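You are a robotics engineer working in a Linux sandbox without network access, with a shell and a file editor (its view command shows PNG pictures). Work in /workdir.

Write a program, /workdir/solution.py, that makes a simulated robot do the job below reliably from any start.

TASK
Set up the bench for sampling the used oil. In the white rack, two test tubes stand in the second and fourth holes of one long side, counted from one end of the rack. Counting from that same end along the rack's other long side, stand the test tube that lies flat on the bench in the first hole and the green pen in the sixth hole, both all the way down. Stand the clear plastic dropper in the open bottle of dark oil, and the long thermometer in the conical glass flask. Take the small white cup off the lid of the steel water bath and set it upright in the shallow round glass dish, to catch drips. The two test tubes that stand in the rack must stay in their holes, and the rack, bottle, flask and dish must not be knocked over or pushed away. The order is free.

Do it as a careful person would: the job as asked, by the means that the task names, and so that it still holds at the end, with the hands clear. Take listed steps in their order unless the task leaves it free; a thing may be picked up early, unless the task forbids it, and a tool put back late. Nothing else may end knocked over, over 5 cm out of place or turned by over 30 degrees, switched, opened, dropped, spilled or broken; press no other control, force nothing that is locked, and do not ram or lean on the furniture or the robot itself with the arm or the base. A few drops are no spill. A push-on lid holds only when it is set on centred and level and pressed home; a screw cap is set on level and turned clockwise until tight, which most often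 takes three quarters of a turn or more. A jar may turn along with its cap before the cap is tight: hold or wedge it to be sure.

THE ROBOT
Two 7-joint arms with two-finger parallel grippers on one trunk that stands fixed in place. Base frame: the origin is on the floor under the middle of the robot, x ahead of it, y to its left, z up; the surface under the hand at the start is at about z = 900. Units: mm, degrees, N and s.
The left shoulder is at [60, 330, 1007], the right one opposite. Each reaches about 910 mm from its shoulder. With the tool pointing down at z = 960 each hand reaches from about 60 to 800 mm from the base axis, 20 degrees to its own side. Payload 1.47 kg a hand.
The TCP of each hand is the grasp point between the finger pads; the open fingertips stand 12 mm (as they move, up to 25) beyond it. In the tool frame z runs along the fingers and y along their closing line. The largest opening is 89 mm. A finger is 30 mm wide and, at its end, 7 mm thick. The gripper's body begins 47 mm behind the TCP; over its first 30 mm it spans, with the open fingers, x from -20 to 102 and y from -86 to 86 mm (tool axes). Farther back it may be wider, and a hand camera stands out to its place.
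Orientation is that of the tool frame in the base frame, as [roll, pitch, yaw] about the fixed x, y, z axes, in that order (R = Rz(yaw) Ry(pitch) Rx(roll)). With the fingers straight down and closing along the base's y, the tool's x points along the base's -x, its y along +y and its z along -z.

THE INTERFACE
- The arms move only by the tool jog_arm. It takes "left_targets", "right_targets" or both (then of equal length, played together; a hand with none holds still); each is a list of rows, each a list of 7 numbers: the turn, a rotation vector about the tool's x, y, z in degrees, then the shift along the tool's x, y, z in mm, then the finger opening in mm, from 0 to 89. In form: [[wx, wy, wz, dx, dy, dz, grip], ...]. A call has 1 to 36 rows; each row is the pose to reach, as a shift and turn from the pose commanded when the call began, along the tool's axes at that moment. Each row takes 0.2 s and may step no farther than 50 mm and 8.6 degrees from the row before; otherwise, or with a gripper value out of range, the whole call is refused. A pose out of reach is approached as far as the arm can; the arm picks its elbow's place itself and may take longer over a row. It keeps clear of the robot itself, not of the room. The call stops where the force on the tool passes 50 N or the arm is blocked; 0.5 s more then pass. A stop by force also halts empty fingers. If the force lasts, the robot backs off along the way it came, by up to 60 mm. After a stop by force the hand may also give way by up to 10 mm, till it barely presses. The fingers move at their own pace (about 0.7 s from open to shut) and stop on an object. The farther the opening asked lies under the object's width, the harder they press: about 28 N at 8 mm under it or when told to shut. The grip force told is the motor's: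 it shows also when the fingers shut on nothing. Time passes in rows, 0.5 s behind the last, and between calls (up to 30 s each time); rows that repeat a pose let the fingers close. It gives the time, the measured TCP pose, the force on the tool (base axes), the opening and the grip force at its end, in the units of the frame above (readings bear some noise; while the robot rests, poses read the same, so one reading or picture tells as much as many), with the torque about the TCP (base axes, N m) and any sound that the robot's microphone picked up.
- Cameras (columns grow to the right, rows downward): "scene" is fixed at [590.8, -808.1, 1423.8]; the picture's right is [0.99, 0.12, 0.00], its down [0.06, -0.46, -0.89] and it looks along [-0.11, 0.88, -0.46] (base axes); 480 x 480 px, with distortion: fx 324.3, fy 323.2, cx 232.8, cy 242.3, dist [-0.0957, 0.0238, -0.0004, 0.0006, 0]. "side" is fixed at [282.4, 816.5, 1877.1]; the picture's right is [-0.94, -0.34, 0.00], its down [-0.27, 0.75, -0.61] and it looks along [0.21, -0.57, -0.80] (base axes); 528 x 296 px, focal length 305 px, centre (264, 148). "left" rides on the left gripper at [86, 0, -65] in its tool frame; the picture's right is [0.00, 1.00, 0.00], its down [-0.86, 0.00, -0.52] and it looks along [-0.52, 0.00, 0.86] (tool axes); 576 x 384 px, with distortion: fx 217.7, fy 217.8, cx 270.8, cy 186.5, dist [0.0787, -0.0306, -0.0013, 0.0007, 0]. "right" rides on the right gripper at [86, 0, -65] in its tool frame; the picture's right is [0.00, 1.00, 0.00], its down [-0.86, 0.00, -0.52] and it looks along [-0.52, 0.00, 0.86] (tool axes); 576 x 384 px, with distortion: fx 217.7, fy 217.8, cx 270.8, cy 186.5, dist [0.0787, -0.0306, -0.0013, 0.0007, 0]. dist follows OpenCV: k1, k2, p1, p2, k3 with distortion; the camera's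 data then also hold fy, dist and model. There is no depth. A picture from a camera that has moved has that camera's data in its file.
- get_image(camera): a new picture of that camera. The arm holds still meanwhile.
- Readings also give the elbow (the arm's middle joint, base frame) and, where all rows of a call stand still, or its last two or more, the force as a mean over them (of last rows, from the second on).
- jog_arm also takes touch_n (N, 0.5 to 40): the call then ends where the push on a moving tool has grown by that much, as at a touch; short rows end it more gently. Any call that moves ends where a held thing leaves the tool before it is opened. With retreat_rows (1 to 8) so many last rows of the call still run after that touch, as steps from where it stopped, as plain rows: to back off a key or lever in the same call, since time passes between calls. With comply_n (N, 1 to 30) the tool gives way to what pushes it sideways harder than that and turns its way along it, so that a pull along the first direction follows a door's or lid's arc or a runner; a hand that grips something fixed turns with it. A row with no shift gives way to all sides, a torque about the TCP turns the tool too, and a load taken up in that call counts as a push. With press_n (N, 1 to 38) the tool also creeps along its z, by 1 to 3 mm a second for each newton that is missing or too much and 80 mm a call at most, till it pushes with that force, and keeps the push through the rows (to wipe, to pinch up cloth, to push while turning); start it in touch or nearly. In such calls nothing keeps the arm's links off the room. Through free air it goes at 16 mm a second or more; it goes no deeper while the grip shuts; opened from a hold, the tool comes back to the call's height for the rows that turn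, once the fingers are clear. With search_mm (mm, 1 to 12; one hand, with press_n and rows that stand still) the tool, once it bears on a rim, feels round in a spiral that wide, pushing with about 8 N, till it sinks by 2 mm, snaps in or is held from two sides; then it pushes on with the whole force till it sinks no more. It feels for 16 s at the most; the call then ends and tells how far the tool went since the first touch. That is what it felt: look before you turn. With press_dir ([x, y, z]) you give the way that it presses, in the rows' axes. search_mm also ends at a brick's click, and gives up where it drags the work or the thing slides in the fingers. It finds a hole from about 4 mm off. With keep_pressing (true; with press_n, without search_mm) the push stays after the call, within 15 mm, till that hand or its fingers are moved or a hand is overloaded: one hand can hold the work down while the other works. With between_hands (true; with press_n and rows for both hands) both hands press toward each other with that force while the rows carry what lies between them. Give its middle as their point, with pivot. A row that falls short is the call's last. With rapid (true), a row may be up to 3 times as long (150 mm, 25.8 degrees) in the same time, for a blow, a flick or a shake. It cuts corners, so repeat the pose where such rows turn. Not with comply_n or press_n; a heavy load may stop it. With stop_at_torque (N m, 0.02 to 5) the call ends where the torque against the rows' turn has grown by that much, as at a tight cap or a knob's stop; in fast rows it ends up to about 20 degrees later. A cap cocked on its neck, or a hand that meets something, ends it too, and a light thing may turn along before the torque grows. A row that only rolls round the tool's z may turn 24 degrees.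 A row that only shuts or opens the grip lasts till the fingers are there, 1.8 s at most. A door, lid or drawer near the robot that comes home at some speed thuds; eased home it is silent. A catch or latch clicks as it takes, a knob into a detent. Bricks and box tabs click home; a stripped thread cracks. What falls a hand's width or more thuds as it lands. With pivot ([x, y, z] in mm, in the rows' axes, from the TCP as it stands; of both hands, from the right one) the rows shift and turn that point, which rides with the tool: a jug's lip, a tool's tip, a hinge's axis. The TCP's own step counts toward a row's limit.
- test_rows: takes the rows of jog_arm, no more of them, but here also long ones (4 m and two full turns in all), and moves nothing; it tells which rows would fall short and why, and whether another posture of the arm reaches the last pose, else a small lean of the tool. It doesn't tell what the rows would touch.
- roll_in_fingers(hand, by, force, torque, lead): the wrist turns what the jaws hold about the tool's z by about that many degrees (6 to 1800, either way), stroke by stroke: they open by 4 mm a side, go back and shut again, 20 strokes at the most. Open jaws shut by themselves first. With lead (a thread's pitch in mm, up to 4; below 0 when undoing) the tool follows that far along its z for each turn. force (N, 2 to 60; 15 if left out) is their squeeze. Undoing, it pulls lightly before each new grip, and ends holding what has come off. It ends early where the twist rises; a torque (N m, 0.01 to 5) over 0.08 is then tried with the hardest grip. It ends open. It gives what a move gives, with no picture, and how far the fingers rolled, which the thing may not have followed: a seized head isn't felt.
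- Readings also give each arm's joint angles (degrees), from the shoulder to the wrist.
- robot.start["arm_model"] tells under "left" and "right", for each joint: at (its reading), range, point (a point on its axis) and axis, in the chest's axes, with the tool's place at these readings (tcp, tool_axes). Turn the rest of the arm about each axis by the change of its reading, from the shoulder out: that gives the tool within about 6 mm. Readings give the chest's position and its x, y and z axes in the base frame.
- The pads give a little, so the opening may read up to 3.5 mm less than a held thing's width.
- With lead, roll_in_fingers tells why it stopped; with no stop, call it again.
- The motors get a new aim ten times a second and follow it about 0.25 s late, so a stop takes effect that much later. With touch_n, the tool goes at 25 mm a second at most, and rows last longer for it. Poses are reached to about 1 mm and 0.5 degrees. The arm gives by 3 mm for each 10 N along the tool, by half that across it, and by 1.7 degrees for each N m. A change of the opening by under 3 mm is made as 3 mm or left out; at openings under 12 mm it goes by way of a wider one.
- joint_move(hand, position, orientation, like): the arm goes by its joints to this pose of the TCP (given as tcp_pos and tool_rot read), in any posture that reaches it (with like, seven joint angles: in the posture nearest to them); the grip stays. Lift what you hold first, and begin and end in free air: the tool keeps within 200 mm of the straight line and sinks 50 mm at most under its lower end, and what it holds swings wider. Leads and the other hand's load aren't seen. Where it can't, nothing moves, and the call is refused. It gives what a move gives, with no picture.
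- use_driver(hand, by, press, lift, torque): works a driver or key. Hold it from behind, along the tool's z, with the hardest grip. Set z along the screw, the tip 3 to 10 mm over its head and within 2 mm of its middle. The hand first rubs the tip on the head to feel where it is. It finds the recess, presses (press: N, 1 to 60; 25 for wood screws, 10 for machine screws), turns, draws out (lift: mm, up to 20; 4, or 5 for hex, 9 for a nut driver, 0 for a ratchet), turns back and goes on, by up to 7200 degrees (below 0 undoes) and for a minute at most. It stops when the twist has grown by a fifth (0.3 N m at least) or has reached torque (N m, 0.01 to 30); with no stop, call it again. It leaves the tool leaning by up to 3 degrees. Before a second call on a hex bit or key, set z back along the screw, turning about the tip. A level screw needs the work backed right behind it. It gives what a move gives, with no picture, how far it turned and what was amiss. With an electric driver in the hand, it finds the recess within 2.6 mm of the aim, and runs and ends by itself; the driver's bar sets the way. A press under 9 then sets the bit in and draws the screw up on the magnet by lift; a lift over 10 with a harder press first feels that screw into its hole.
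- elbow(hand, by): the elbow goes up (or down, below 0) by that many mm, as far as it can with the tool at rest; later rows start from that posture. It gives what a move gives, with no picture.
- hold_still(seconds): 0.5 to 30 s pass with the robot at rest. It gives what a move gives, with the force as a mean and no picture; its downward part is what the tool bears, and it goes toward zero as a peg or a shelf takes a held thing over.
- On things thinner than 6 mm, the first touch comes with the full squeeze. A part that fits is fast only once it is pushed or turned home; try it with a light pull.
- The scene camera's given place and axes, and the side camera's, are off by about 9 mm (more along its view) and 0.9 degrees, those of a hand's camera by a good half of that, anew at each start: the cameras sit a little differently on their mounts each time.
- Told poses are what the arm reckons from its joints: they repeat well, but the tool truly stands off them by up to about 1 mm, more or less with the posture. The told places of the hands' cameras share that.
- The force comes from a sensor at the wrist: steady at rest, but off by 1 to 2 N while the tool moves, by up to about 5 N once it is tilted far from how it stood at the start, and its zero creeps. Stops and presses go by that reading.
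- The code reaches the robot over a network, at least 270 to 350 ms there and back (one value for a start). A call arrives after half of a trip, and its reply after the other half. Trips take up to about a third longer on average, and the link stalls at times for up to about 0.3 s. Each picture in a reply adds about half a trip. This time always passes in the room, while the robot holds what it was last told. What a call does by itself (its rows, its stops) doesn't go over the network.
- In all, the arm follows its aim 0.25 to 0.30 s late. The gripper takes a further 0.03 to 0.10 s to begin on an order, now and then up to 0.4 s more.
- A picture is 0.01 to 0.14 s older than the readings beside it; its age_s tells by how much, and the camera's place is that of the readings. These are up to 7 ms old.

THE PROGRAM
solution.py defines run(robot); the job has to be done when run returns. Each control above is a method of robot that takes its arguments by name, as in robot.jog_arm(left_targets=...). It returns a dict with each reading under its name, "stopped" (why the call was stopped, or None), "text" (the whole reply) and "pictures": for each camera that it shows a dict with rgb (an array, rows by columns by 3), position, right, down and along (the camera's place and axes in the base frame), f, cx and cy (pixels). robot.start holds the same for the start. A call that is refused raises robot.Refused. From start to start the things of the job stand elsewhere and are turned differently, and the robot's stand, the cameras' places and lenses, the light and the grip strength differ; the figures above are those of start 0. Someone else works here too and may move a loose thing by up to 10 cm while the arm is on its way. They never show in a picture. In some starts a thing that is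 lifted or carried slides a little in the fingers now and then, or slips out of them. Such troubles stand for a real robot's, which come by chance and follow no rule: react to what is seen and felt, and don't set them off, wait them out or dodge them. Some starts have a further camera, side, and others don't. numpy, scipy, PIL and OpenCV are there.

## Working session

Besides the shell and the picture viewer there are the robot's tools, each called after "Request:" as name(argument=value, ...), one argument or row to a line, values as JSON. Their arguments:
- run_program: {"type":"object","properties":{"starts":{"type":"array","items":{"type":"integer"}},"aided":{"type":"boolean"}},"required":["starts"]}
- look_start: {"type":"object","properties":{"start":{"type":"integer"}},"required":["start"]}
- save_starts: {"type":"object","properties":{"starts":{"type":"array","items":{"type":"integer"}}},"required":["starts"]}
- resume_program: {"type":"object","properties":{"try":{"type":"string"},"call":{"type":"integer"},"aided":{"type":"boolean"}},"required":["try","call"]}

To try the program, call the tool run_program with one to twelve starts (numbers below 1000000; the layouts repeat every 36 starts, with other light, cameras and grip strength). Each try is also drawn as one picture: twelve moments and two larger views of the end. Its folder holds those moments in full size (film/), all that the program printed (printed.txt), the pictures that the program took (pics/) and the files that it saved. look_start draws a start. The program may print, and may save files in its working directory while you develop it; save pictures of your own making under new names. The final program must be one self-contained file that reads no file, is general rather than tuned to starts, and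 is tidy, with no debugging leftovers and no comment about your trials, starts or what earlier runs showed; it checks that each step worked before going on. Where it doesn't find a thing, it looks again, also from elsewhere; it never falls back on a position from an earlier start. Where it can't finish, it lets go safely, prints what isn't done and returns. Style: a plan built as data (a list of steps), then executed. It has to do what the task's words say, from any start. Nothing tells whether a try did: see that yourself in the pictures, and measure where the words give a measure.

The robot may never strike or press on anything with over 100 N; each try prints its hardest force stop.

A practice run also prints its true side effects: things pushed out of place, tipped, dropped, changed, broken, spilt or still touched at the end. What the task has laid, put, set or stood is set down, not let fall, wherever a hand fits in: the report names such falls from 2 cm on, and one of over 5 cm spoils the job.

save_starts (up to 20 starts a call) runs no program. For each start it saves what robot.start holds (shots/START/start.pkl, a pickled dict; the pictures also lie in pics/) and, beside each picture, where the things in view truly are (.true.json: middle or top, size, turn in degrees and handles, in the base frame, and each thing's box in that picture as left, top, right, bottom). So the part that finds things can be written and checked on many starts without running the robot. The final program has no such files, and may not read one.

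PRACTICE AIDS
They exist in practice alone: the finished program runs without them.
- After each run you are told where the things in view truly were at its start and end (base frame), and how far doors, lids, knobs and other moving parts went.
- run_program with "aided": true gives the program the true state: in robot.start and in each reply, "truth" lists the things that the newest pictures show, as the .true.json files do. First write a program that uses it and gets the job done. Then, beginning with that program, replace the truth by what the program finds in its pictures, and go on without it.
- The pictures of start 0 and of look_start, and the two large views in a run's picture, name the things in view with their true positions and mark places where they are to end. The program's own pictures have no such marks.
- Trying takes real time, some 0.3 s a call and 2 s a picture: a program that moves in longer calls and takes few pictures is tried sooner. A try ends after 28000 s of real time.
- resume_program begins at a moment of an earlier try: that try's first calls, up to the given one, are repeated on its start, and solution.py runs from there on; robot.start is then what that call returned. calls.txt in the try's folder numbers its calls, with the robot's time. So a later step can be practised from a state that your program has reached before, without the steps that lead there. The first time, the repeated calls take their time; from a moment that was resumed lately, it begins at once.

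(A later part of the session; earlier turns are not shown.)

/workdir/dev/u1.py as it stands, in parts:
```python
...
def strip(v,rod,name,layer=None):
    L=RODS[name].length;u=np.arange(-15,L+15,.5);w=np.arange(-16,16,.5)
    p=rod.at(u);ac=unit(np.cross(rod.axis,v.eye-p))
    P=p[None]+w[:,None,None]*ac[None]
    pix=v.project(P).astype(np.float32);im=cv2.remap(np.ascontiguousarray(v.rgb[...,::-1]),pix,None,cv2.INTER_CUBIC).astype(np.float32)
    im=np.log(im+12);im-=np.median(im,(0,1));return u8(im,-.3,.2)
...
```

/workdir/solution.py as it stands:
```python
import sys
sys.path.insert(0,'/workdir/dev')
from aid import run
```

```bash
cd /workdir; cat parts/p91_move.py parts/p92_find.py
```

```text
# ---------------------------------------------------------------- getting about

class Mover:
    """Takes the arms through the room as it is known."""

    def __init__(self, robot):
        self.arms = Arms(robot)
        self.bench = None
        self.rest = {}

    def space(self, hand, without=(), opening=None, other_at_rest=False):
        other = OTHER[hand]
        spheres = self.arms.spheres(other, self.rest[other] if other_at_rest else None)
        return Space(hand, self.bench.solids(without), spheres, opening or self.arms.opening[hand], self.arms.load[hand])

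    def rate(self, hand, ways, without=(), now=None):
        """The best of the ways for this arm with the other one at rest: (cost, posture, way), or None."""
        now = self.arms.joints(hand) if now is None else now
        return self.space(hand, without, 40.0, True).best_posture(now, ways) if ways else None

    def go(self, hand, ways, without=(), near=None):
        """Takes the hand to the start of the best way that it can get to, and gives that way."""
        self.park(OTHER[hand])
        shunned = []
        for _ in range(4):
            space = self.space(hand, without)
            best = space.best_posture(self.arms.joints(hand) if near is None else near, ways, shunned)
            if best is None:
                break
            if self.arms.travel(hand, space, best[1], [self.bench.tall_things()]):
                return best[2]
            shunned.append(best[1])
        raise Setback('there is no free way for the arm')

    def choose_rests(self):
        """For each arm a folded posture as far from the work as the room allows."""
        for hand in HANDS:
            q = np.array([[swing, lift, 0, 95, 0, 80 - lift, 0] for swing in range(-120, 1, 10) for lift in (-30, -45)], float)
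            room = Space(hand, self.bench.solids(), np.array([[0, 0, -1e3, 1]]), 89.0).gap(q)
            over_bench = self.bench.local(link_frames(hand, q)[:, 7, :3, 3])[:, 0]
            cost = np.maximum(over_bench - 100, 0) / 10 + np.abs(q[:, 0] + 60) / 10 + np.maximum(60 - room, 0)
            self.rest[hand] = q[cost.argmin()]

    def park(self, hand):
        goal = np.r_[self.rest[hand][:6], np.clip(self.arms.joints(hand)[6], -90, 90)]
        for _ in range(2):
            resting = np.linalg.norm(self.arms.tool(hand)[:3, 3] - link_frames(hand, goal)[7, :3, 3]) < 20
            if resting or self.arms.travel(hand, self.space(hand), goal, [self.bench.tall_things()]):
                return
        raise Setback('there is no free way for the arm')
# ---------------------------------------------------------------- looking for the things

# The score from which a thing counts as seen, in the order in which they are looked for.
SURE = {'bottle': 0.28, 'flask': 0.3, 'dish': 0.3, 'pen': 0.55, 'thermometer': 0.45, 'dropper': 0.45, 'test tube': 0.36,
        'cup': 0.3, 'rack': 0.3}
CLEAR_LEAD = 0.07
LID_SPOTS = ((565, 620, LID_Z), (565, 400, LID_Z))


def eyes_of(views):
    return [view.eye for view in views]


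class Finder(Mover):
    """Looks with the hands' cameras, and keeps the bench's places up to date."""

    def __init__(self, robot):
        super().__init__(robot)
        self.rack_visit = 0

    def look_ways(self, hand, name, target, distance, unlike=()):
        without = (name, 'bench', 'unseen', 'standing tubes', *RODS, *(('bath',) if on_lid(target) else ()))
        return view_ways(self.bench, self.arms.mounts[hand], hand, target, distance, self.arms.opening[hand], self.arms.load[hand],
                         unlike, without, {'bottle': 25, 'flask': 25, 'rack': 15}.get(name, 0))

    def look_at(self, name, target, distance, unlike=(), hand=None, near=None):
        """A view of a thing's place, not from near the points in unlike: by the given, the laden or the better hand."""
        hands = [hand] if hand else [h for h in HANDS if self.arms.load[h] is not None] or HANDS
        ways = {h: self.look_ways(h, name, target, distance, unlike) for h in hands}
        if len(hands) > 1:
            hands = sorted(hands, key=lambda h: (self.rate(h, ways[h]) or [np.inf])[0])
        self.go(hands[0], ways[hands[0]], near=near)
        return self.arms.look(hands[0])

    def survey(self, views, wanted):
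        """Further looks, till every part of the bench is covered that many times in these views and the new ones."""
        points, screens = survey_points(self.bench), self.bench.screens(())
        need = np.maximum(wanted - sum(coverage(view, points, screens) for view in views), np.zeros(len(points)))
        options = {view.hand: survey_ways(self.bench, view, points) for view in self.arms.start_views if view.hand}
        chosen = []
        for _ in range(12):
            gains = {hand: [np.minimum(need, covered) @ need for _, covered in options[hand]] for hand in HANDS}
            most = max(max(gains[hand], default=0) for hand in HANDS)
            if most < 4:
                break
            rated = [(best, hand) for hand in HANDS for best in [self.rate(
                hand, [(70 * (1 - gain / most), [tool], covered) for gain, (tool, covered) in zip(gains[hand], options[hand])
                       if gain > 3], now=EASY_POSTURE)] if best]
            if not rated:
                break
            (_, posture, way), hand = min(rated, key=lambda r: r[0][0])
            chosen.append((hand, posture, way))
            need = np.maximum(need - way[2], 0)
        new = []
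        for hand in HANDS:
            mine = [c for c in chosen if c[0] == hand]
            while mine:
                _, _, way = mine.pop(int(np.argmin([sweep(c[1] - self.arms.joints(hand)) for c in mine])))
                with suppress(Setback):
                    self.go(hand, [way])
                    new.append(self.arms.look(hand))
        return new

    def sight_rack(self, view, frame):
        """Notes where the holes show in the view, to refine that hand's mount; tells whether enough of them did."""
        near, score = search_rack([view], frame[:3, 3], 24, bearing(frame[:3, 0]) + np.arange(-3.0, 3.1, 1.5))
        pixels, good = sight_holes(view, near)
        if score > 0.2 and good.sum() > 5:
            view.mount.sightings.append((self.rack_visit, frame, view, pixels, good))
        return score > 0.2 and good.sum() > 5

    def find_rack(self, views, hands=HANDS):
        """Finds the rack and its standing tubes, and with its holes how the hands' cameras truly sit."""
        frame, score = search_rack(views, apply(self.bench.frame, [650, 0, 0]), 900, np.arange(0.0, 180.0, 3.0))
        note('rack', score)
        if score < 0.8 * SURE['rack']:
            return False
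        self.bench.places['rack'] = Rack(frame, 1)
        self.rack_visit += 1
        middle = frame[:3, 3]
        sighted = [view for view in views if view.worth(middle, 2.8) > 0.8 and self.sight_rack(view, frame)]
        for round_number in range(3):
            for hand in sorted(hands, key=lambda hand: hand != views[-1].hand):
                mine = [view for view in sighted if view.hand == hand]
                for _ in range(1 + (len(mine) < 2 and not round_number)):
                    with suppress(Setback):
                        views.append(self.look_at('rack', middle, 240.0, eyes_of(mine), hand))
                        mine.append(views[-1])
                        sighted.append(views[-1])
                        self.sight_rack(views[-1], frame)
            frames = refit_mounts(list(self.arms.mounts.values()))
            self.bench.places['rack'], lead = find_standing_tubes(views, frames.get(self.rack_visit, frame))
            note('standing tubes', lead)
            if lead > 0.2:
                return True
        del self.bench.places['rack']
        return False

    def search(self, name, views, centre=None, size=None):
        """The likeliest place of a thing in the views, its score, and for a rod the lead of that way round."""
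        bench = self.bench
        if centre is None:
            centre, size = apply(bench.frame, [650, 70, BENCH_Z]), (700, 1140)
        yaw = bearing(bench.frame[:3, 0])
        if on_lid(centre):
            lid = bench.furniture['bath'][0]
            return *search_ring(views, 'cup on the lid', centre, size, yaw, (), lambda p: lid.distance(p - 60 * UP) < -5), 1.0
        screens = bench.screens_for(name)

        def allowed(points):
            ground = np.concatenate([points[..., :2], np.broadcast_to([BENCH_Z + 6, 0.0], points.shape[:-1] + (2,))], -1)
            clear = gap(ground[..., None, :], screens) > (3 if name in RODS else 15)
            return clear & (bench.local(points)[..., 0] > BENCH_EDGE + 3)

        if name in RODS:
            return search_rod(views, name, centre, size, yaw, screens, allowed)
        return *search_ring(views, name, centre, size, yaw, screens, allowed), 1.0

    def find(self, name, views, centre=None, size=None):
        """Finds a thing in the views, with closer looks at the likeliest place till it is sure; tells whether it did."""
        if name == 'rack':
            return self.find_rack(views, [h for h in HANDS if self.arms.load[h] is not None] or HANDS)
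        close = []
        for looks_left in (3, 2, 1, 0):
            place, score, lead = self.search(name, views, centre, size)
            if close:
                nearby = self.search(name, close, middle_of(name, place), 30 + (RODS[name].length if name in RODS else 0))
                note('close', name, place, score, lead, *nearby)
                place, score, lead = max((place, score, lead), nearby, key=lambda found: found[1])
            note(name, place, score, lead)
            if (score > SURE[name] and lead > CLEAR_LEAD) or (not looks_left and score > 0.7 * SURE[name]):
                self.bench.places[name] = place
                return True
            if not looks_left or score < (0.35 if close else 0.2) * SURE[name]:
                break
            with suppress(Setback):
                close.append(self.look_closely(name, place, close))
                views.append(close[-1])
        return False

    def look_closely(self, name, place, earlier):
        """A close view of a thing; a tube is viewed from beyond each end in turn, as its rim shows only from the open side."""
        eyes, target = eyes_of(earlier), middle_of(name, place)
        if name != 'test tube':
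            return self.look_at(name, target, 290.0 if name == 'thermometer' else 220.0, eyes)
        outward = place.axis * (-1 if sum((eye - target) @ place.axis for eye in eyes) > 0 else 1)
        return self.look_at(name, target + 70 * outward, 200.0, [*eyes, target + 200 * UP, target - 100 * outward + 170 * UP])

    def find_anew(self, name):
        """Looks for a thing about where it was last, then wherever it may be."""
        bench = self.bench
        last = middle_of(name, bench.places.pop(name)) if name in bench.places else bench.lost.pop(name, None)
        if name in VESSELS or name == 'rack':
            bench.unseen = [bench.tall_things() if last is None else Column(last, 210.0, TUBE_TOP)]
        spots = ([] if last is None else [last]) + (list(apply(bench.frame, LID_SPOTS)) if name == 'cup' else [])
        try:
            for spot in spots:
                views = []
                for distance in (260.0,) if on_lid(spot) else (340.0, 300.0):
                    with suppress(Setback):
                        views.append(self.look_at(name, spot, distance, eyes_of(views)))
                if views and self.find(name, views, spot, 300 + (RODS[name].length if name in RODS else 0)):
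                    return
            if any(load is not None for load in self.arms.load.values()) or not self.find(name, self.survey([], 1.8)):
                raise Missing(f'the {name} is not to be seen')
        finally:
            bench.unseen = []

    def get_bearings(self):
        """Finds the bench, looks it over, and finds what stands and lies on it."""
        views = [view for view in self.arms.start_views if view.hand]
        for view in views:
            fit_mount_to_fingers(view)
            view.layers.pop('clear', None)
        self.bench = Bench(find_bench(self.arms.start_views))
        self.choose_rests()
        views += self.survey(views, 1.5)
        self.find('rack', views)
        self.bench.reframe(find_bench(views, self.bench.frame))
        for again in (False, True):
            missing = [name for name in ('rack', *VESSELS, *SEARCH_ORDER) if name not in self.bench.places]
            if missing and again:
                views += self.survey(views, 3.0)
            for name in missing:
                self.find(name, views)
                if all(tall in self.bench.places for tall in ('rack', 'bottle', 'flask')):
                    self.bench.unseen = []
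        self.bench.unseen = []

    def seen_lying(self, view, name):
        """A rod as the view shows it at about its known place, or None if it does not lie there."""
        rod, screens = self.bench.places[name], self.bench.screens_for(name)
        seen, score, cover = fit_lying(view, name, rod, screens)
        if cover < 0.3:
            return rod
        for way, lead in ((rod, 0.04), (rod.reversed(RODS[name].length), 0.15)):
            other = fit_lying(view, name, way, screens, True)
            if other[1] / (other[2] + 0.1) > score / (cover + 0.1) + lead:
                seen, score, cover = other
        note('lies', name, seen, score / cover)
        return seen if score / cover > 0.7 * SURE[name] else None

    def refresh(self, name, hand, target, near):
        """Makes sure of where a vessel or the rack stands, by a look with the hand that is about to go there."""
        views = []
        for _ in range(2):
            with suppress(Setback):
                views.append(self.look_at(name, target, 210.0, eyes_of(views), hand, near))
                place, score = self.sight(name, views[-1:], 30)
                off = np.linalg.norm((middle_of(name, place) - middle_of(name, self.bench.places[name]))[:2])
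                note('stands', name, place, score, off)
                if score > 0.8 * SURE[name] and off < 7:
                    self.bench.places[name] = place
                    return
        self.find_anew(name)

    def sight(self, name, views, size):
        """The likeliest place of a vessel or the rack near where it is thought to be, and its score."""
        known = self.bench.places[name]
        if name != 'rack':
            return self.search(name, views, np.r_[known[:2], BENCH_Z], size)[:2]
        frame, score = search_rack(views, known.frame[:3, 3], size, bearing(known.frame[:3, 0]) + np.arange(-2.0, 2.1, 0.5))
        return Rack(frame, known.side), score

    def has_moved(self, hand, name):
        """Whether a view from where the hand is clearly shows a vessel or the rack away from its known place."""
        views = [self.arms.look(hand)]
        here, about = self.sight(name, views, 20)[1], self.sight(name, views, 260)[1]
        note('over', name, here, about)
        return about > max(SURE[name], 2.0 * here + 0.1)

    def is_in_place(self, name, into):
        """Whether the thing is to be seen standing where it belongs."""
        mouth, floor = self.bench.mouth(name, into)
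        views = []
        for _ in range(3):
            with suppress(Setback):
                views.append(self.look_at(into, mouth + 25 * UP, 330.0 if name == 'thermometer' else 230.0, eyes_of(views)))
                if name in ('cup', 'test tube'):
                    score = search_ring(views[-1:], 'cup' if name == 'cup' else 'standing tube', mouth, 28)[1]
                else:
                    score = standing_likeness(views[-1], name, into, mouth, floor)
                note('in place', name, score)
                if score > 0.45 * SURE[name]:
                    return True
        return False
```

```bash
cd /workdir; cat parts/p93_work.py; cat dev/lib.py dev/aid.py dev/nt.sh
```

```text
# ---------------------------------------------------------------- the work

@dataclass
class Hold:
    """What a hand holds, and how: a rod with its grasp and its place in the tool frame, or the cup at a tilt."""
    hand: str
    name: str
    grasp: object
    rod: Rod = None


class Worker(Finder):
    """Takes the things up and puts them where they belong."""

    def __init__(self, robot):
        super().__init__(robot)
        self.hold = None
        self.misses = []    # (thing, grasp) for each grip that got nothing

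    def doubt(self, name, grasp):
        """What a grasp costs more for having missed before."""
        return 8.0 * self.misses.count((name, grasp))

    def take_over(self, hold, load):
        self.hold, self.arms.load[hold.hand] = hold, load
        del self.bench.places[hold.name]

    def let_go(self, opening, rise):
        hand, self.hold = self.hold.hand, None
        self.arms.load[hand] = None
        self.arms.jog(hand, [shifted(self.arms.tool(hand), rise * UP)] * 3, [opening] * 3)

    def check_hold(self):
        if self.arms.width(self.hold.hand) < (3.0 if self.hold.rod else 2 * CUP_RADIUS - 4.5):
            raise Dropped(f'the {self.hold.name} has left the fingers')

    # ------------------------------------------------------------ rods

    def choose_grasp(self, name, into):
        """The hand and grasp that best serve both to take the rod and to stand it in its place."""
        rod, best = self.bench.places[name], (np.inf, None, None)
        for cost, grasp in standing_grasps(name):
            cost += self.doubt(name, grasp)
            for hand in HANDS:
                if cost + 12 > best[0]:
                    break
                taking = self.rate(hand, grasp_ways(self.bench, hand, name, rod, grasp), (name,), EASY_POSTURE)
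                if taking and cost + taking[0] + 6 < best[0]:
                    ways = insertion_ways(self.bench, hand, name, into, grasp.held(name, rod))
                    standing = self.rate(hand, ways, (name,), EASY_POSTURE)
                    if standing and cost + taking[0] + standing[0] < best[0]:
                        best = cost + taking[0] + standing[0], hand, grasp
        return best

    def choose_shift(self, name, into):
        """How to lay a rod down where it can be taken for standing: cost, hand, grasp, and its new place."""
        rod, bench = self.bench.places[name], self.bench
        takings, standings = [], []
        for hand in HANDS:
            found = []
            for cost, grasp in shifting_grasps(name):
                if len(found) < 3 or cost + 4 < min(f[0] for f in found):
                    taking = self.rate(hand, grasp_ways(bench, hand, name, rod, grasp), (name,), EASY_POSTURE)
                    found += [(cost + self.doubt(name, grasp) + taking[0], hand, grasp)] if taking else []
            takings += sorted(found, key=lambda f: f[0])[:2]
            for cost, grasp in standing_grasps(name):
                if sum(s[1] == hand and s[0] < cost + 10 for s in standings) > 1:
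                    break
                ways = insertion_ways(bench, hand, name, into, grasp.held(name, lying(name, rod.foot, 0)))
                standing = self.rate(hand, ways, (name,), EASY_POSTURE)
                standings += [(cost + standing[0], hand, grasp)] if standing else []
        standings = [s for hand in HANDS for s in sorted((s for s in standings if s[1] == hand), key=lambda s: s[0])[:2]]

        def cheapest(options, spot):
            best = (np.inf, None, None)
            for cost, hand, grasp in sorted(options, key=lambda option: option[0]):
                if cost + 8 < best[0]:
                    step = self.rate(hand, grasp_ways(bench, hand, name, spot, grasp)[:2], (name,), EASY_POSTURE)
                    if step and cost + step[0] < best[0]:
                        best = cost + step[0], hand, grasp
            return best

        plans = []
        for cost, spot in free_spots(bench, name)[:400] if takings and standings else ():
            second = cheapest(standings, spot)
            first = cheapest(takings, spot) if second[1] else second
            if first[1]:
                plans.append((cost + first[0] + second[0], first[1], first[2], spot))
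                if len(plans) == 14:
                    break
        return min(plans, key=lambda plan: plan[0], default=(np.inf, None, None, None))

    def come_over(self, hand, name, grasp, hover):
        """Comes down from the hover, looking on the way; gives the pose to grip at, or None if the rod lies elsewhere."""
        arms, bench, opening = self.arms, self.bench, grasp.opening(name)
        planned = grasp.tool(bench.places[name], opening)
        seen = self.seen_lying(arms.look(hand), name)
        if seen is None and name not in bench.found_again:
            return self.look_again(name)
        rod = bench.places[name] = seen or bench.places[name]
        tool = grasp.tool(rod, opening)
        distance, angle = pose_gap(tool, planned)
        way = (0, [hover, shifted(tool, 30 * UP), tool])
        if distance > 20 or angle > 8 or not clear_ways([way], bench.solids((name, 'bench')), opening, 1.0):
            return None
        arms.glide(hand, way[1][1:2])
        seen = self.seen_lying(arms.look(hand), name)
        if (seen is None or np.linalg.norm(seen.at(grasp.grip) - rod.at(grasp.grip)) > 20) and name not in bench.found_again:
            arms.glide(hand, [hover])
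            return self.look_again(name)
        arms.glide(hand, [shifted(tool, 7 * UP)])
        return tool

    def take_rod(self, hand, name, grasp):
        """Takes the lying rod and lifts it; False if it does not lie where it was thought to."""
        arms, bench, kind, opening = self.arms, self.bench, RODS[name], grasp.opening(name)
        arms.grip(hand, opening)
        hover = self.go(hand, grasp_ways(bench, hand, name, bench.places[name], grasp))[1][0]
        tool = self.come_over(hand, name, grasp, hover)
        if tool is None:
            return False
        bench.found_again.discard(name)
        arms.feel(hand, shifted(tool, -5 * UP))
        landed, back = arms.tool(hand), [shifted(tool, 30 * UP), hover]
        if landed[2, 3] - tool[2, 3] < 2.5:
            seat, snug = shifted(landed, TIP_ROOM * UP), 2 * kind.radius + 4
            if grasp.roll:
                arms.jog(hand, [seat] * 2, [snug] * 2)
                seat = shifted(seat, grasp.tool(bench.places[name], snug)[:3, 3] - tool[:3, 3])
            arms.jog(hand, [seat] * 3, [arms.opening[hand], 0.0, 0.0])
            note('grip', name, landed[2, 3] - tool[2, 3], arms.width(hand))
            if (2 * kind.radius - 4 if grasp.grip in kind.grips else 4.0) < arms.width(hand) < 2 * kind.radius + 4:
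                held = grasp.held(name, bench.places[name])
                self.take_over(Hold(hand, name, grasp, held), rod_spheres(name, held))
                arms.glide(hand, back)
                self.check_hold()
                return True
            arms.grip(hand, opening)
        note('missed', name, landed[2, 3] - tool[2, 3])
        self.misses.append((name, grasp))
        arms.glide(hand, back)
        self.find_anew(name)
        return False

    def forget(self, name):
        """Has a thing looked for again before the next try."""
        self.bench.lost[name] = middle_of(name, self.bench.places.pop(name))

    def look_again(self, name):
        """Finds a thing anew, and notes if it has not moved after all."""
        before = middle_of(name, self.bench.places[name])
        self.find_anew(name)
        if np.linalg.norm(middle_of(name, self.bench.places[name]) - before) < 8:
            self.bench.found_again.add(name)

    def lay_rod(self, spot):
        arms, hand, name, grasp = self.arms, self.hold.hand, self.hold.name, self.hold.grasp
        hover, low, down = self.go(hand, grasp_ways(self.bench, hand, name, spot, grasp))[1]
        arms.glide(hand, [low, shifted(down, 14 * UP)])
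        for force in (2.5, 7.0):
            if arms.tool(hand)[2, 3] > down[2, 3] + 4:
                arms.feel(hand, shifted(down, -5 * UP), force)
        self.let_go(grasp.opening(name), 1.0 + abs(grasp.roll) / 8)
        self.bench.places[name] = spot
        arms.glide(hand, [low, hover])

    def insert(self, into):
        """Stands the held rod in its place; where it meets the rim, it is tried as if it had turned in the fingers."""
        arms, bench, hand, name, held = self.arms, self.bench, self.hold.hand, self.hold.name, self.hold.rod
        best = self.rate(hand, insertion_ways(bench, hand, name, into, held))
        if not best:
            raise Setback('there is no way into the ' + into)
        self.refresh(into, hand, bench.mouth(name, into)[0], best[1])
        azimuth, lean = self.go(hand, insertion_ways(bench, hand, name, into, held))[2]
        if self.has_moved(hand, into):
            self.find_anew(into)
            azimuth, lean = self.go(hand, insertion_ways(bench, hand, name, into, held))[2]
        mouth, lever = bench.mouth(name, into)[0], self.hold.grasp.grip
        for offset in np.array([0, 1, 2, -1, 3, -2, 4]) * MOUTH_STEP[into]:
            turned = held.turned(lever, np.degrees(offset / lever))
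            above, down, back, _ = insertion(bench, name, into, turned, azimuth, lean)
            axis = unit(above[:3, 3] - down[:3, 3])
            near = shifted(above, (mouth[2] + 18 - CARRY_Z) / axis[2] * axis)
            arms.glide(hand, [near])
            arms.look(hand)  # DEV
            arms.feel(hand, shifted(down, -20 * axis))
            self.check_hold()
            left = (arms.tool(hand)[:3, 3] - down[:3, 3]) @ axis
            note('left to go', name, offset, left)
            if left < 18:
                self.let_go(release_opening(name), 0.5)
                bench.stood[name] = into
                back = shifted(back, max(left, 0.0) * axis)
                return arms.glide(hand, [back, shifted(back, 60 * UP)], 15.0)
            arms.glide(hand, [near], 15.0)
        arms.glide(hand, [above])
        raise Setback(f'the {name} does not go into the {into}')

    def stand(self, name, into):
        """Takes a rod and stands it in its place; one that lies awkwardly is first laid down elsewhere."""
        shifted_already = False
        for _ in range(6):
            cost, hand, grasp = self.choose_grasp(name, into)
            note('grasp', name, cost, hand, grasp)
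            if hand is None or (cost > 45 and not shifted_already):
                shift_cost, shifter, first, spot = self.choose_shift(name, into)
                note('shift', name, shift_cost, shifter, first)
                if shift_cost < cost:
                    if self.take_rod(shifter, name, first):
                        self.lay_rod(spot)
                        shifted_already = True
                    continue
            if hand is None:
                break
            if self.take_rod(hand, name, grasp):
                return self.insert(into)
        self.forget(name)
        raise Setback('there is no way to take the ' + name)

    # ------------------------------------------------------------ the cup

    def cup_ways_at(self, rim, tilt):
        return cup_ways(self.bench, rim, tilt, ('bath',) if on_lid(rim) else ('bench', 'dish'))

    def in_dish(self):
        return np.r_[self.bench.places['dish'][:2], VESSELS['dish'].floor_z + CUP_HEIGHT]

    def choose_cup_grasp(self):
        best = (np.inf, None, None)
        for tilt, hand in product(CUP_TILTS + STRETCHED_TILTS, HANDS):
            if tilt in STRETCHED_TILTS and best[2] in CUP_TILTS:
                break
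            taking = self.rate(hand, self.cup_ways_at(self.bench.places['cup'], tilt), ('cup',), EASY_POSTURE)
            setting = taking and self.rate(hand, self.cup_ways_at(self.in_dish(), tilt), ('cup',), EASY_POSTURE)
            if setting and taking[0] + setting[0] + self.doubt('cup', tilt) < best[0]:
                best = taking[0] + setting[0] + self.doubt('cup', tilt), hand, tilt
        return best

    def take_cup(self, hand, tilt):
        """Takes the cup and lifts it; False if it does not stand where it was thought to."""
        arms, bench = self.arms, self.bench
        arms.grip(hand, CUP_OPENING)
        _, (away, _, _), (azimuth, _) = self.go(hand, self.cup_ways_at(bench.places['cup'], tilt))
        for height in (48, 25):
            rim, score, _ = self.search('cup', [arms.look(hand)], bench.places['cup'], 16)
            note('stands', 'cup', rim, score)
            if score > 0.6 * SURE['cup']:
                bench.places['cup'] = rim
            elif 'cup' not in bench.found_again:
                arms.glide(hand, [away])
                self.look_again('cup')
                return False
            arms.glide(hand, [cup_grasp(bench.places['cup'], azimuth, tilt, height)])
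        grasp, lifted = (cup_grasp(bench.places['cup'], azimuth, tilt, height) for height in (0, 48))
        bench.found_again.discard('cup')
        arms.feel(hand, grasp)
        back = [lifted, away]
        if arms.tool(hand)[2, 3] < grasp[2, 3] + 4 and -4.5 < arms.grip(hand, 2 * CUP_RADIUS - 6) - 2 * CUP_RADIUS < 3:
            note('grip', 'cup', arms.tool(hand)[2, 3] - grasp[2, 3], pose_gap(arms.tool(hand), grasp)[0], arms.width(hand))
            self.take_over(Hold(hand, 'cup', tilt), np.array([[*cup_in_hand(tilt), 24.0]]))
            arms.glide(hand, back)
            self.check_hold()
            return True
        note('missed', 'cup', arms.tool(hand)[2, 3] - grasp[2, 3], arms.width(hand))
        self.misses.append(('cup', tilt))
        arms.grip(hand, CUP_OPENING)
        arms.glide(hand, back)
        self.find_anew('cup')
        return False

    def put_cup(self, rim, into=None):
        arms, hand, tilt = self.arms, self.hold.hand, self.hold.grasp
        _, (away, lifted, down), (azimuth, _) = self.go(hand, self.cup_ways_at(rim, tilt))
        if into and self.has_moved(hand, into):
            raise Setback(f'the {into} has been moved')
        arms.glide(hand, [lifted, cup_grasp(rim, azimuth, tilt, 18)])
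        arms.feel(hand, cup_grasp(rim, azimuth, tilt, -6), 2.5)
        self.check_hold()
        note('left to go', 'cup', arms.tool(hand)[2, 3] - down[2, 3])
        if arms.tool(hand)[2, 3] > down[2, 3] + 8:
            arms.glide(hand, [lifted, away])
            raise Setback('the cup came down on something')
        self.let_go(CUP_OPENING, 0.5)
        self.bench.places['cup'] = rim
        arms.glide(hand, [lifted, away])

    def set_upright(self, name, into):
        for _ in range(4):
            _, hand, tilt = self.choose_cup_grasp()
            note('cup', hand, tilt)
            if hand is None:
                break
            if self.take_cup(hand, tilt):
                best = self.rate(hand, self.cup_ways_at(self.in_dish(), tilt))
                self.refresh(into, hand, self.bench.places[into], best[1] if best else None)
                self.put_cup(self.in_dish(), into)
                self.bench.stood[name] = into
                return
        self.forget(name)
        raise Setback('there is no way to take the cup')

    # ------------------------------------------------------------ steps, and what to do after a setback

    def free_hand(self):
        """Lays down what is still held on a free part of the bench, or notes where it was lost."""
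        arms, bench, hold = self.arms, self.bench, self.hold
        if hold is None:
            return
        with suppress(Dropped):
            arms.call('hold_still', seconds=1.0)
            self.check_hold()
            for _, spot in free_spots(bench, hold.name if hold.rod else 'pen')[:120]:
                rim = np.r_[middle_of('pen', spot)[:2], BENCH_Z + CUP_HEIGHT]
                ways = grasp_ways(bench, hold.hand, hold.name, spot, hold.grasp) if hold.rod else self.cup_ways_at(rim, hold.grasp)
                if self.rate(hold.hand, ways):
                    return self.lay_rod(spot) if hold.rod else self.put_cup(rim)
            raise Setback(f'there is no place to lay the {hold.name} down')
        below = apply(arms.tool(hold.hand), arms.load[hold.hand][:, :3].mean(0))
        over_bath = bench.furniture['bath'][0].distance(np.r_[below[:2], LID_Z - 30]) < 0
        bench.lost[hold.name] = np.r_[below[:2], LID_Z if over_bath else BENCH_Z]
        self.let_go(40.0, 0.0)

    def attempt(self, step):
        """One try at a step, with a look at what came of it."""
        bench = self.bench
        self.free_hand()
        for name in (step.into, step.thing):
            if name not in bench.places:
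                self.find_anew(name)
        bench.stood.pop(step.thing, None)
        getattr(self, step.action)(step.thing, step.into)
        if not self.is_in_place(step.thing, step.into):
            bench.lost[step.thing] = np.r_[bench.mouth(step.thing, step.into)[0][:2], BENCH_Z]
            bench.places.pop(step.thing, None)
            raise Setback(f'the {step.thing} is not to be seen in its place')

    def carry_out(self, step):
        """Tries a step till it is done; gives what went wrong in the end, or None."""
        for _ in range(TRIES):
            try:
                return self.attempt(step)
            except (Setback, self.arms.robot.Refused) as setback:
                note('SETBACK', type(setback).__name__, setback)
                trouble = setback
                if isinstance(setback, Missing):
                    break
        return str(trouble)

    def withdraw(self):
        """Sets down what is still held, and takes both arms away from the work."""
        with suppress(Setback, self.arms.robot.Refused):
            self.free_hand()
        for hand in HANDS:
            with suppress(Setback, self.arms.robot.Refused):
                self.park(hand)


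@dataclass(frozen=True)
class Step:
    action: str
    thing: str
    into: str


# The tall thermometer comes last, so that it is not in the way of the rest.
PLAN = [
    Step('stand', 'test tube', 'rack'),
    Step('stand', 'pen', 'rack'),
    Step('stand', 'dropper', 'bottle'),
    Step('set_upright', 'cup', 'dish'),
    Step('stand', 'thermometer', 'flask'),
]
TRIES = 3
ROUNDS = 2  # a step that has failed is taken up again after the others


def run(robot):
    worker = Worker(robot)
    with suppress(Setback, robot.Refused):
        worker.get_bearings()
    open_steps = dict.fromkeys(PLAN)
    for _ in range(ROUNDS):
        open_steps = {step: trouble for step in open_steps if (trouble := worker.carry_out(step))}
    worker.withdraw()
    for step, trouble in open_steps.items():
        print(f'Not done: the {step.thing} in the {step.into} ({trouble}).')
import glob,os,sys,pickle,json,time
for _f in sorted(glob.glob('/workdir/parts/p*.py')):
    exec(compile(open(_f).read(),_f,'exec'))
np.set_printoptions(precision=2,suppress=True,linewidth=200)
def note(*a): pass
from truthy import *
import lib,traceback
class Tap:
    """records calls and pictures"""
    def __init__(s,robot):
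        s.robot=robot;s.start=robot.start;s.Refused=robot.Refused;s.calls=[];s.truth=robot.start.get('truth');s.n=0;s.time=0
    def __getattr__(s,n):
        def f(**k):
            t=time.time()
            try: r=getattr(s.robot,n)(**k)
            except s.robot.Refused as e: s.calls.append((n,k,{'refused':str(e)},None,0));lib.note('refused',n,str(e)[:40]);raise
            s.truth=r.get('truth',s.truth);s.n+=1;s.time=r.get('time',s.time)
            s.calls.append((n,k,{a:b for a,b in r.items() if a not in('pictures','truth')},r.get('truth'),time.time()-t))
            if r.get('stopped') and 'as was asked' not in r['stopped']: lib.note('STOP',r['stopped'][:160])
            return r
        return f
def start_no(): return int(os.getcwd().split('start')[-1])
LOG=[];NOTES=[];TAP=[]
_view=Arms.view
def view(self,camera,picture):
    v=_view(self,camera,picture);tap=TAP[0]
    LOG.append(dict(picture=picture,hand=v.hand,tool=v.tool,opening=v.opening,load=v.load,truth=tap.truth,call=tap.n,joints={h:self.joints(h) for h in HANDS},hold=bool(W) and W[0].hold and dict(name=W[0].hold.name,grasp=W[0].hold.grasp,rod=W[0].hold.rod),tag=' '.join(f.name for f in traceback.extract_stack()[-7:-2])));return v
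Arms.view=view
W=[];_init=Worker.__init__
def init(s,r): _init(s,r);W.append(s)
Worker.__init__=init
def fmt(name,x):
    T=true_places(TAP[0].truth or LAY[start_no()%36]) if name else {}
    if isinstance(x,Rack):
        t=true_places(LAY[start_no()%36])['rack'];return 'e%.1f'%max(np.linalg.norm(x.hole(k,False)-t.hole(k,False)) for k in(1,6))
    if isinstance(x,Rod):
        if name not in T: return 'e?'
        b=T[name];d=middle_of(name,x)-middle_of(name,b);return 'e%.0f,%.1f,%.0fd'%(d@b.axis,d@np.cross(UP,b.axis),wrap(bearing(x.axis)-bearing(b.axis)))
    if isinstance(x,np.ndarray): return 'e%.1f'%np.linalg.norm((x-T[name])[:2]) if name in T else 'e?'
    if isinstance(x,Grasp): return 'g%.0f p%.0f%s%s'%(x.grip,x.pitch,' cf'*x.camera_at_foot,' r%.0f'%x.roll if x.roll else '')
    if isinstance(x,float): return '%.2f'%x if abs(x)<1 else '%.1f'%x
    return str(x)
def note(*a):
    name=next((x for x in a if isinstance(x,str) and x in SURE),None)
    NOTES.append('%d v%d t%.0f '%(TAP[0].n,len(LOG)-1,TAP[0].time)+' '.join(fmt(name,x) for x in a))
    open('notes.txt','w').write('\n'.join(NOTES)+'\n')
    if a[0] in('SETBACK','STOP','missed'): print(NOTES[-1])
lib.note=note
def run(robot):
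    tap=Tap(robot);TAP[:]=[tap];W.clear();LOG.clear();NOTES.clear();t0=time.time()
    try: lib.run(tap)
    finally:
        pickle.dump(LOG,open('views.pkl','wb'));pickle.dump(tap.calls,open('calls.pkl','wb'))
        if W: pickle.dump({h:W[0].arms.mounts[h].change for h in HANDS},open('mounts.pkl','wb'))
        print('real',round(time.time()-t0),'in calls',round(sum(c[4] for c in tap.calls)))
# notes of a run, compact
cut -d' ' -f2,4- /workdir/runs/$(printf %03d ${1%.*})_start${1#*.}/notes.txt | grep -E "${2:-.}" | sed 's/test tube/tube/; s/thermometer/ther/; s/dropper/drop/; s/left to go/LEFT/' | tr '\n' '|'; echo
```

```bash
cd /workdir; cat > dev/build.py <<'EOF'
"""concatenate the parts into a tidy single file"""
import glob,re,ast,sys
out=[]
for f in sorted(glob.glob('/workdir/parts/p*.py')):
    t=''.join(l for l in open(f) if not re.match(r'\s*note\(',l) and '# DEV' not in l)
    out.append(t.strip('\n'))
src='\n\n\n'.join(out)+'\n'
tree=ast.parse(src)
open(sys.argv[1] if len(sys.argv)>1 else '/workdir/solution.py','w').write(src)
defs=[n.name for n in ast.walk(tree) if isinstance(n,(ast.FunctionDef,ast.ClassDef))]
defs+=[t.id for n in tree.body if isinstance(n,ast.Assign) for t0 in n.targets for t in ast.walk(t0) if isinstance(t,ast.Name)]
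for d in defs:
    if len(re.findall(r'\b'+re.escape(d)+r'\b',src))<2 and not d.startswith(('make_','__')) and d!='run': print('unused',d)
L=src.split('\n');print(len(L),'lines; long:',sum(len(l)>120 for l in L),'max',max(map(len,L)))
EOF
python dev/build.py /tmp/s.py; head -30 /tmp/s.py; python -m pyflakes /tmp/s.py 2>&1 | head; for r in runs/01[1-3]_*; do echo $r $(grep -c . $r/notes.txt) $(grep -E "SETBACK|missed" $r/notes.txt | cut -c1-100 | tr '\n' '|'); done
```

```text
unused RACK_TOP
2330 lines; long: 32 max 133
import warnings
from contextlib import suppress
from copy import copy
from dataclasses import dataclass
from functools import lru_cache
from itertools import product

import cv2
import numpy as np
from scipy import ndimage
from scipy.optimize import least_squares
from scipy.spatial.transform import Rotation


# ---------------------------------------------------------------- geometry and kinematics

UP = np.array([0.0, 0.0, 1.0])
HANDS = ('left', 'right')
OTHER = {'left': 'right', 'right': 'left'}
SHOULDER = {'left': np.array([60.0, 330.0, 1007.0]), 'right': np.array([60.0, -330.0, 1007.0])}
LINKS = ((0, 0, 0), (-90, 0, 0), (90, 0, 293), (90, 52.5, 0), (90, 77.5, 342.5), (90, 0, 0), (-90, 76, 97))
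FLANGE_TO_TCP = 149.8
JOINT_SIGN = {'left': np.array([-1, 1, -1, -1, -1, 1, -1.0]), 'right': np.array([1, 1, 1, -1, 1, 1, 1.0])}
JOINT_ZERO = np.array([0, 0, 0, 180, 0, 0, 0.0])
JOINT_LOW = np.array([-175, -116, -175, 24, -175, -95, -175.0])
JOINT_HIGH = np.array([175, 118, 175, 165, 175, 178, 175.0])


def unit(v):
    v = np.asarray(v, float)
python3.13: No module named pyflakes
runs/011_start300 67 175 v60 t347 SETBACK Setback the cup is not to be seen|
runs/011_start301 66
runs/011_start302 63
runs/011_start305 133 118 v37 t267 missed dropper -1.7|142 v45 t321 missed dropper -1.6|156 v49 t352 missed dropper -1.6|170 v53 t380 missed dropper -2.0|184 v57 t409 missed dropper -1.8|198 v61 t437 missed dropper -1.7|203 v63 t445 SETBACK Setback there is no way to take the dropper|212 v65 t466 missed dropper -1.5|236 v73 t516 missed dropper -1.7|321 v101 t672 SETBACK Setback the cup is not to be seen|
runs/012_start362 75
runs/012_start381 58
runs/012_start385 66
runs/012_start386 55
runs/012_start387 81 137 v52 t456 SETBACK Missing the test tube is not to be seen|
runs/012_start392 193 175 v46 t412 missed cup 5.5 43.7|186 v49 t429 missed cup 5.8 43.7|197 v52 t446 missed cup 5.4 43.7|210 v56 t466 missed cup 5.2 43.7|216 v58 t473 SETBACK Setback there is no way to take the cup|223 v60 t485 missed cup 5.2 43.7|236 v64 t503 missed cup 5.4 43.7|249 v68 t523 missed cup 5.2 43.7|260 v71 t539 missed cup 5.5 43.7|264 v72 t543 SETBACK Setback there is no way to take the cup|271 v74 t554 missed cup 5.4 43.7|282 v77 t570 missed cup 5.5 43.7|293 v80 t586 missed cup 5.3 43.7|304 v83 t603 missed cup 5.5 43.7|308 v84 t607 SETBACK Setback there is no way to take the cup|344 v92 t692 missed cup 5.4 43.7|357 v96 t712 missed cup 5.0 43.7|368 v99 t730 missed cup 5.4 43.7|397 v105 t784 missed cup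 5.5 43.7|403 v107 t790 SETBACK Setback there is no way to take the cup|410 v109 t801 missed cup 5.4 43.7|421 v112 t819 missed cup 5.4 43.7|432 v115 t836 missed cup 5.4 43.7|443 v118 t853 missed cup 5.3 43.7|447 v119 t857 SETBACK Setback there is no way to take the cup|454 v121 t869 missed cup 5.8 43.7|465 v124 t886 missed cup 5.5 43.7|476 v127 t902 missed cup 5.4 43.7|487 v130 t918 missed cup 5.1 43.7|493 v132 t925 SETBACK Setback there is no way to take the cup|
runs/013_start401 64
runs/013_start404 67
runs/013_start411 73 84 v27 t187 SETBACK Dropped stopped in row 7 (left hand): the held thing left the tool; the commande|206 v61 t424 SETBACK Missing the cup is not to be seen|290 v85 t592 SETBACK Missing the cup is not to be seen|
runs/013_start412 68
runs/013_start423 67 41 v19 t67 SETBACK Setback there is no way to take the test tube|41 v19 t67 SETBACK Setback there is no way to take the test tube|41 v19 t67 SETBACK Setback there is no way to take the test tube|165 v49 t367 SETBACK Setback there is no way to take the test tube|165 v49 t367 SETBACK Setback there is no way to take the test tube|165 v49 t367 SETBACK Setback there is no way to take the test tube|
runs/013_start428 61
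```

```bash
cd /workdir; sed -i '/^RACK_TOP = /d' parts/p4_calib.py; python dev/build.py; python -c "import solution; print(len(solution.PLAN))"; cp solution.py dev/bak/solution_v1.py
```

```text
2329 lines; long: 32 max 133
5
```

Request:
run_program(
  starts=[433,447],
  aided=false,
)

```text
start 433: the program ran to its end; ended at 754 s after 397 calls; force stops 0; side effects: none; picture: runs/015_start433/film.png
truly, at the start (base frame, mm): pen middle [467.0, -12.0, 905.0], turned 102.0 degrees; rk top [809.0, -188.0, 904.0], turned -55.0 degrees; dropper middle [340.0, -327.0, 907.0], turned 107.0 degrees; used engine oil bottle middle [526.0, -333.0, 966.0], turned -122.0 degrees; lab thermometer middle [376.0, -9.0, 905.0], turned 75.0 degrees; conical flask middle [599.0, -161.0, 972.0], turned 141.0 degrees; test tube middle [634.0, 72.0, 908.0], turned 157.0 degrees; rk top [722.0, -65.0, 904.0], turned -55.0 degrees; small white cup middle [570.0, 635.0, 1198.0], turned -90.0 degrees; petri dish middle [406.0, 265.0, 907.0], turned -104.0 degrees; test tube middle [761.0, -70.0, 979.0], turned 179.0 degrees; test tube middle [796.0, -119.0, 979.0], turned 179.0 degrees
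truly, at the end (base frame, mm): pen middle [800.0, -187.0, 974.0], turned -18.0 degrees; rk top [809.0, -188.0, 904.0], turned -55.0 degrees; dropper middle [523.0, -330.0, 981.0], turned -65.0 degrees; used engine oil bottle middle [526.0, -333.0, 966.0], turned -122.0 degrees; lab thermometer middle [652.0, -176.0, 1053.0], turned -179.0 degrees; conical flask middle [663.0, -177.0, 972.0], turned 140.0 degrees; test tube middle [716.0, -66.0, 979.0], turned -168.0 degrees; rk top [722.0, -65.0, 904.0], turned -55.0 degrees; small white cup middle [407.0, 265.0, 915.0], turned -91.0 degrees; petri dish middle [406.0, 265.0, 907.0], turned -104.0 degrees; test tube middle [761.0, -70.0, 979.0], turned 179.0 degrees; test tube middle [796.0, -119.0, 979.0], turned 179.0 degrees
truly, parts that move: rotameter valve turns from 0 (shut) to 270 (open) degrees: 0 at the start, 0 to 0 on the way, 0 at the end; air pump knob turns from 0 (shut) to 270 (open) degrees: 0 at the start, 0 to 0 on the way, 0 at the end; upper boss thumb screw turns from 0 (shut) to 180 (open) degrees: -0 at the start, -0 to -0 on the way, -0 at the end; upper boss wing screw turns from 0 (shut) to 180 (open) degrees: 0 at the start, 0 to 0 on the way, 0 at the end; centrifuge speed knob turns from 0 (shut) to 270 (open) degrees: 0 at the start, 0 to 0 on the way, 0 at the end; centrifuge lid turns from 0 (shut) to 100 (open) degrees: -0 at the start, -0 to -0 on the way, -0 at the end; centrifuge power button slides from 0 (shut) to 2 (open) mm: -0 at the start, -0 to -0 on the way, -0 at the end; warming bath socket flap turns from 0 (shut) to 115 (open) degrees: 28.3 at the start, 28.3 to 28.3 on the way, 28.3 at the end

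start 447: the program ran to its end; ended at 559 s after 291 calls; force stops 0; side effects: none; picture: runs/015_start447/film.png
truly, at the start (base frame, mm): pen middle [532.0, 110.0, 905.0], turned 176.0 degrees; rk top [685.0, 473.0, 904.0], turned -74.0 degrees; dropper middle [602.0, 163.0, 907.0], turned -36.0 degrees; used engine oil bottle middle [637.0, 344.0, 966.0], turned 145.0 degrees; lab thermometer middle [332.0, 292.0, 905.0], turned 180.0 degrees; conical flask middle [801.0, 110.0, 972.0], turned 91.0 degrees; test tube middle [530.0, 526.0, 908.0], turned -49.0 degrees; rk top [645.0, 618.0, 904.0], turned -74.0 degrees; small white cup middle [60.0, 816.0, 1198.0], turned -45.0 degrees; petri dish middle [66.0, 542.0, 907.0], turned 82.0 degrees; test tube middle [680.0, 600.0, 979.0], turned 160.0 degrees; test tube middle [696.0, 542.0, 979.0], turned 160.0 degrees; warming bath return hose middle [348.0, 674.0, 1283.0]; steel bath lid middle [180.0, 689.0, 1207.0], turned -45.0 degrees
truly, at the end (base frame, mm): pen middle [676.0, 477.0, 974.0], turned -5.0 degrees; rk top [685.0, 474.0, 904.0], turned -74.0 degrees; dropper middle [636.0, 343.0, 981.0], turned 32.0 degrees; used engine oil bottle middle [637.0, 344.0, 966.0], turned 145.0 degrees; lab thermometer middle [791.0, 114.0, 1054.0], turned 153.0 degrees; conical flask middle [801.0, 110.0, 972.0], turned 91.0 degrees; test tube middle [640.0, 614.0, 978.0], turned -125.0 degrees; rk top [645.0, 619.0, 904.0], turned -74.0 degrees; small white cup middle [65.0, 542.0, 915.0], turned 178.0 degrees; petri dish middle [66.0, 542.0, 907.0], turned 82.0 degrees; test tube middle [680.0, 601.0, 979.0], turned 160.0 degrees; test tube middle [696.0, 543.0, 979.0],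 turned 160.0 degrees; steel bath lid middle [180.0, 689.0, 1207.0], turned -45.0 degrees; warming bath return hose middle [348.0, 674.0, 1283.0]; rotameter valve middle [5.0, 858.0, 1288.0], turned to 0.0 degrees (shut 0.0, open 270.0)
truly, parts that move: centrifuge lid turns from 0 (shut) to 100 (open) degrees: -0 at the start, -0 to -0 on the way, -0 at the end; warming bath socket flap turns from 0 (shut) to 115 (open) degrees: 28.3 at the start, 28.3 to 28.3 on the way, 28.3 at the end; rotameter valve turns from 0 (shut) to 270 (open) degrees: 0 at the start, 0 to 0 on the way, 0 at the end; air pump knob turns from 0 (shut) to 270 (open) degrees: 0 at the start, 0 to 0 on the way, 0 at the end; centrifuge speed knob turns from 0 (shut) to 270 (open) degrees: 0 at the start, 0 to 0 on the way, 0 at the end; centrifuge power button slides from 0 (shut) to 2 (open) mm: -0 at the start, -0 to -0 on the way, -0 at the end; spare socket flap turns from 0 (shut) to 115 (open) degrees: -0 at the start, -0 to -0 on the way, -0 at the end; warming bath switch turns from -10 (shut) to 10 (open) degrees: 10 at the start, 10 to 10 on the way, 10 at the end
```

View /workdir/runs/015_start433/film.png

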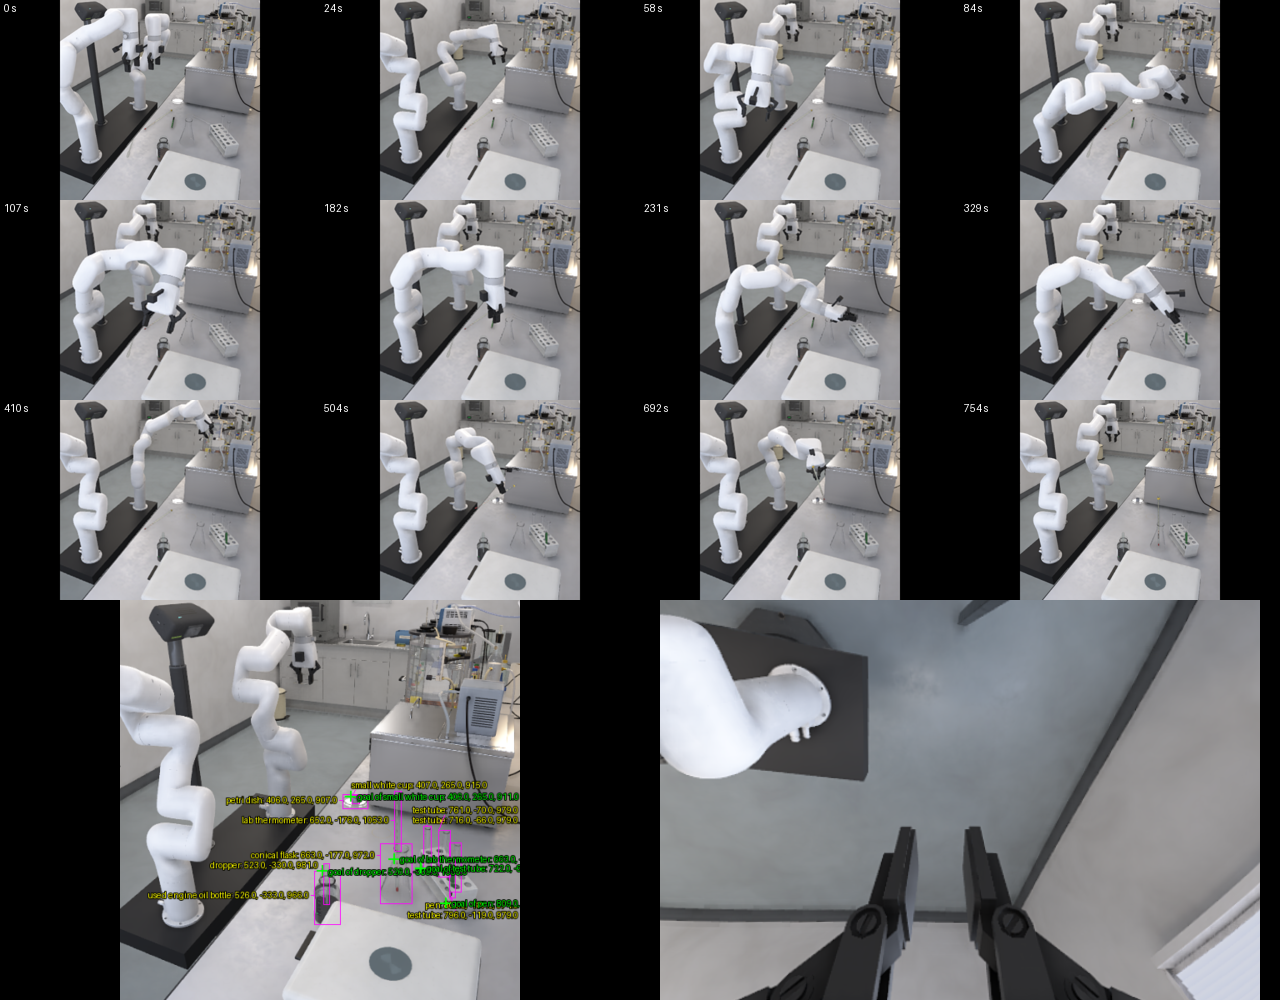

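```bash
cd /workdir; cat runs/015_start433/printed.txt runs/015_start447/printed.txt; ls runs/015_start433; head -c 1500 runs/015_start433/calls.txt; grep -ciE "refus|block|stopp" runs/015_start4*/calls.txt
```

```text
calls.txt
film
film.png
pics
printed.txt
solution.py
1 4.3 s joint_move
2 6.0 s joint_move
3 7.6 s joint_move
4 9.3 s joint_move
5 10.9 s joint_move
6 12.5 s joint_move
7 14.5 s joint_move
8 16.1 s joint_move
9 17.8 s joint_move
10 19.4 s joint_move
11 20.8 s joint_move
12 22.1 s joint_move
13 22.6 s get_image
14 24.4 s joint_move
15 26.1 s joint_move
16 27.8 s joint_move
17 28.2 s get_image
18 30.0 s joint_move
19 31.6 s joint_move
20 33.2 s joint_move
21 34.7 s joint_move
22 36.3 s joint_move
23 36.7 s get_image
24 39.6 s joint_move
25 41.9 s joint_move
26 43.5 s joint_move
27 46.1 s joint_move
28 47.7 s joint_move
29 49.3 s joint_move
30 50.9 s joint_move
31 52.7 s joint_move
32 54.5 s joint_move
33 56.2 s joint_move
34 58.0 s joint_move
35 59.9 s joint_move
36 60.2 s get_image
37 62.0 s joint_move
38 63.5 s joint_move
39 63.9 s get_image
40 66.0 s joint_move
41 67.7 s joint_move
42 68.1 s get_image
43 70.0 s joint_move
44 71.8 s joint_move
45 72.2 s get_image
46 74.0 s joint_move
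47 76.3 s joint_move
48 76.7 s get_image
49 78.2 s joint_move
50 78.6 s get_image
51 80.7 s joint_move
52 81.1 s get_image
53 83.8 s joint_move
54 85.6 s joint_move
55 86.0 s get_image
56 90.3 s joint_move
57 91.6 s joint_move
58 92.0 s get_image
59 94.3 s joint_move
60 96.0 s joint_move
61 97.8 s joint_move
62 99.4 s joint_move
63 101.2 s joint_move
64 102.7 s joint_move
65 103.0 s get_image
66 105.0 s joint_move
67 106.6 s joint_move
68 108.2 s joint_move
69 109.9 s joint_move
70 111.6 s joint_move
71 114.6 s joint_move
72 117.1 s joint_move
73 1runs/015_start433/calls.txt:0
runs/015_start447/calls.txt:0
```

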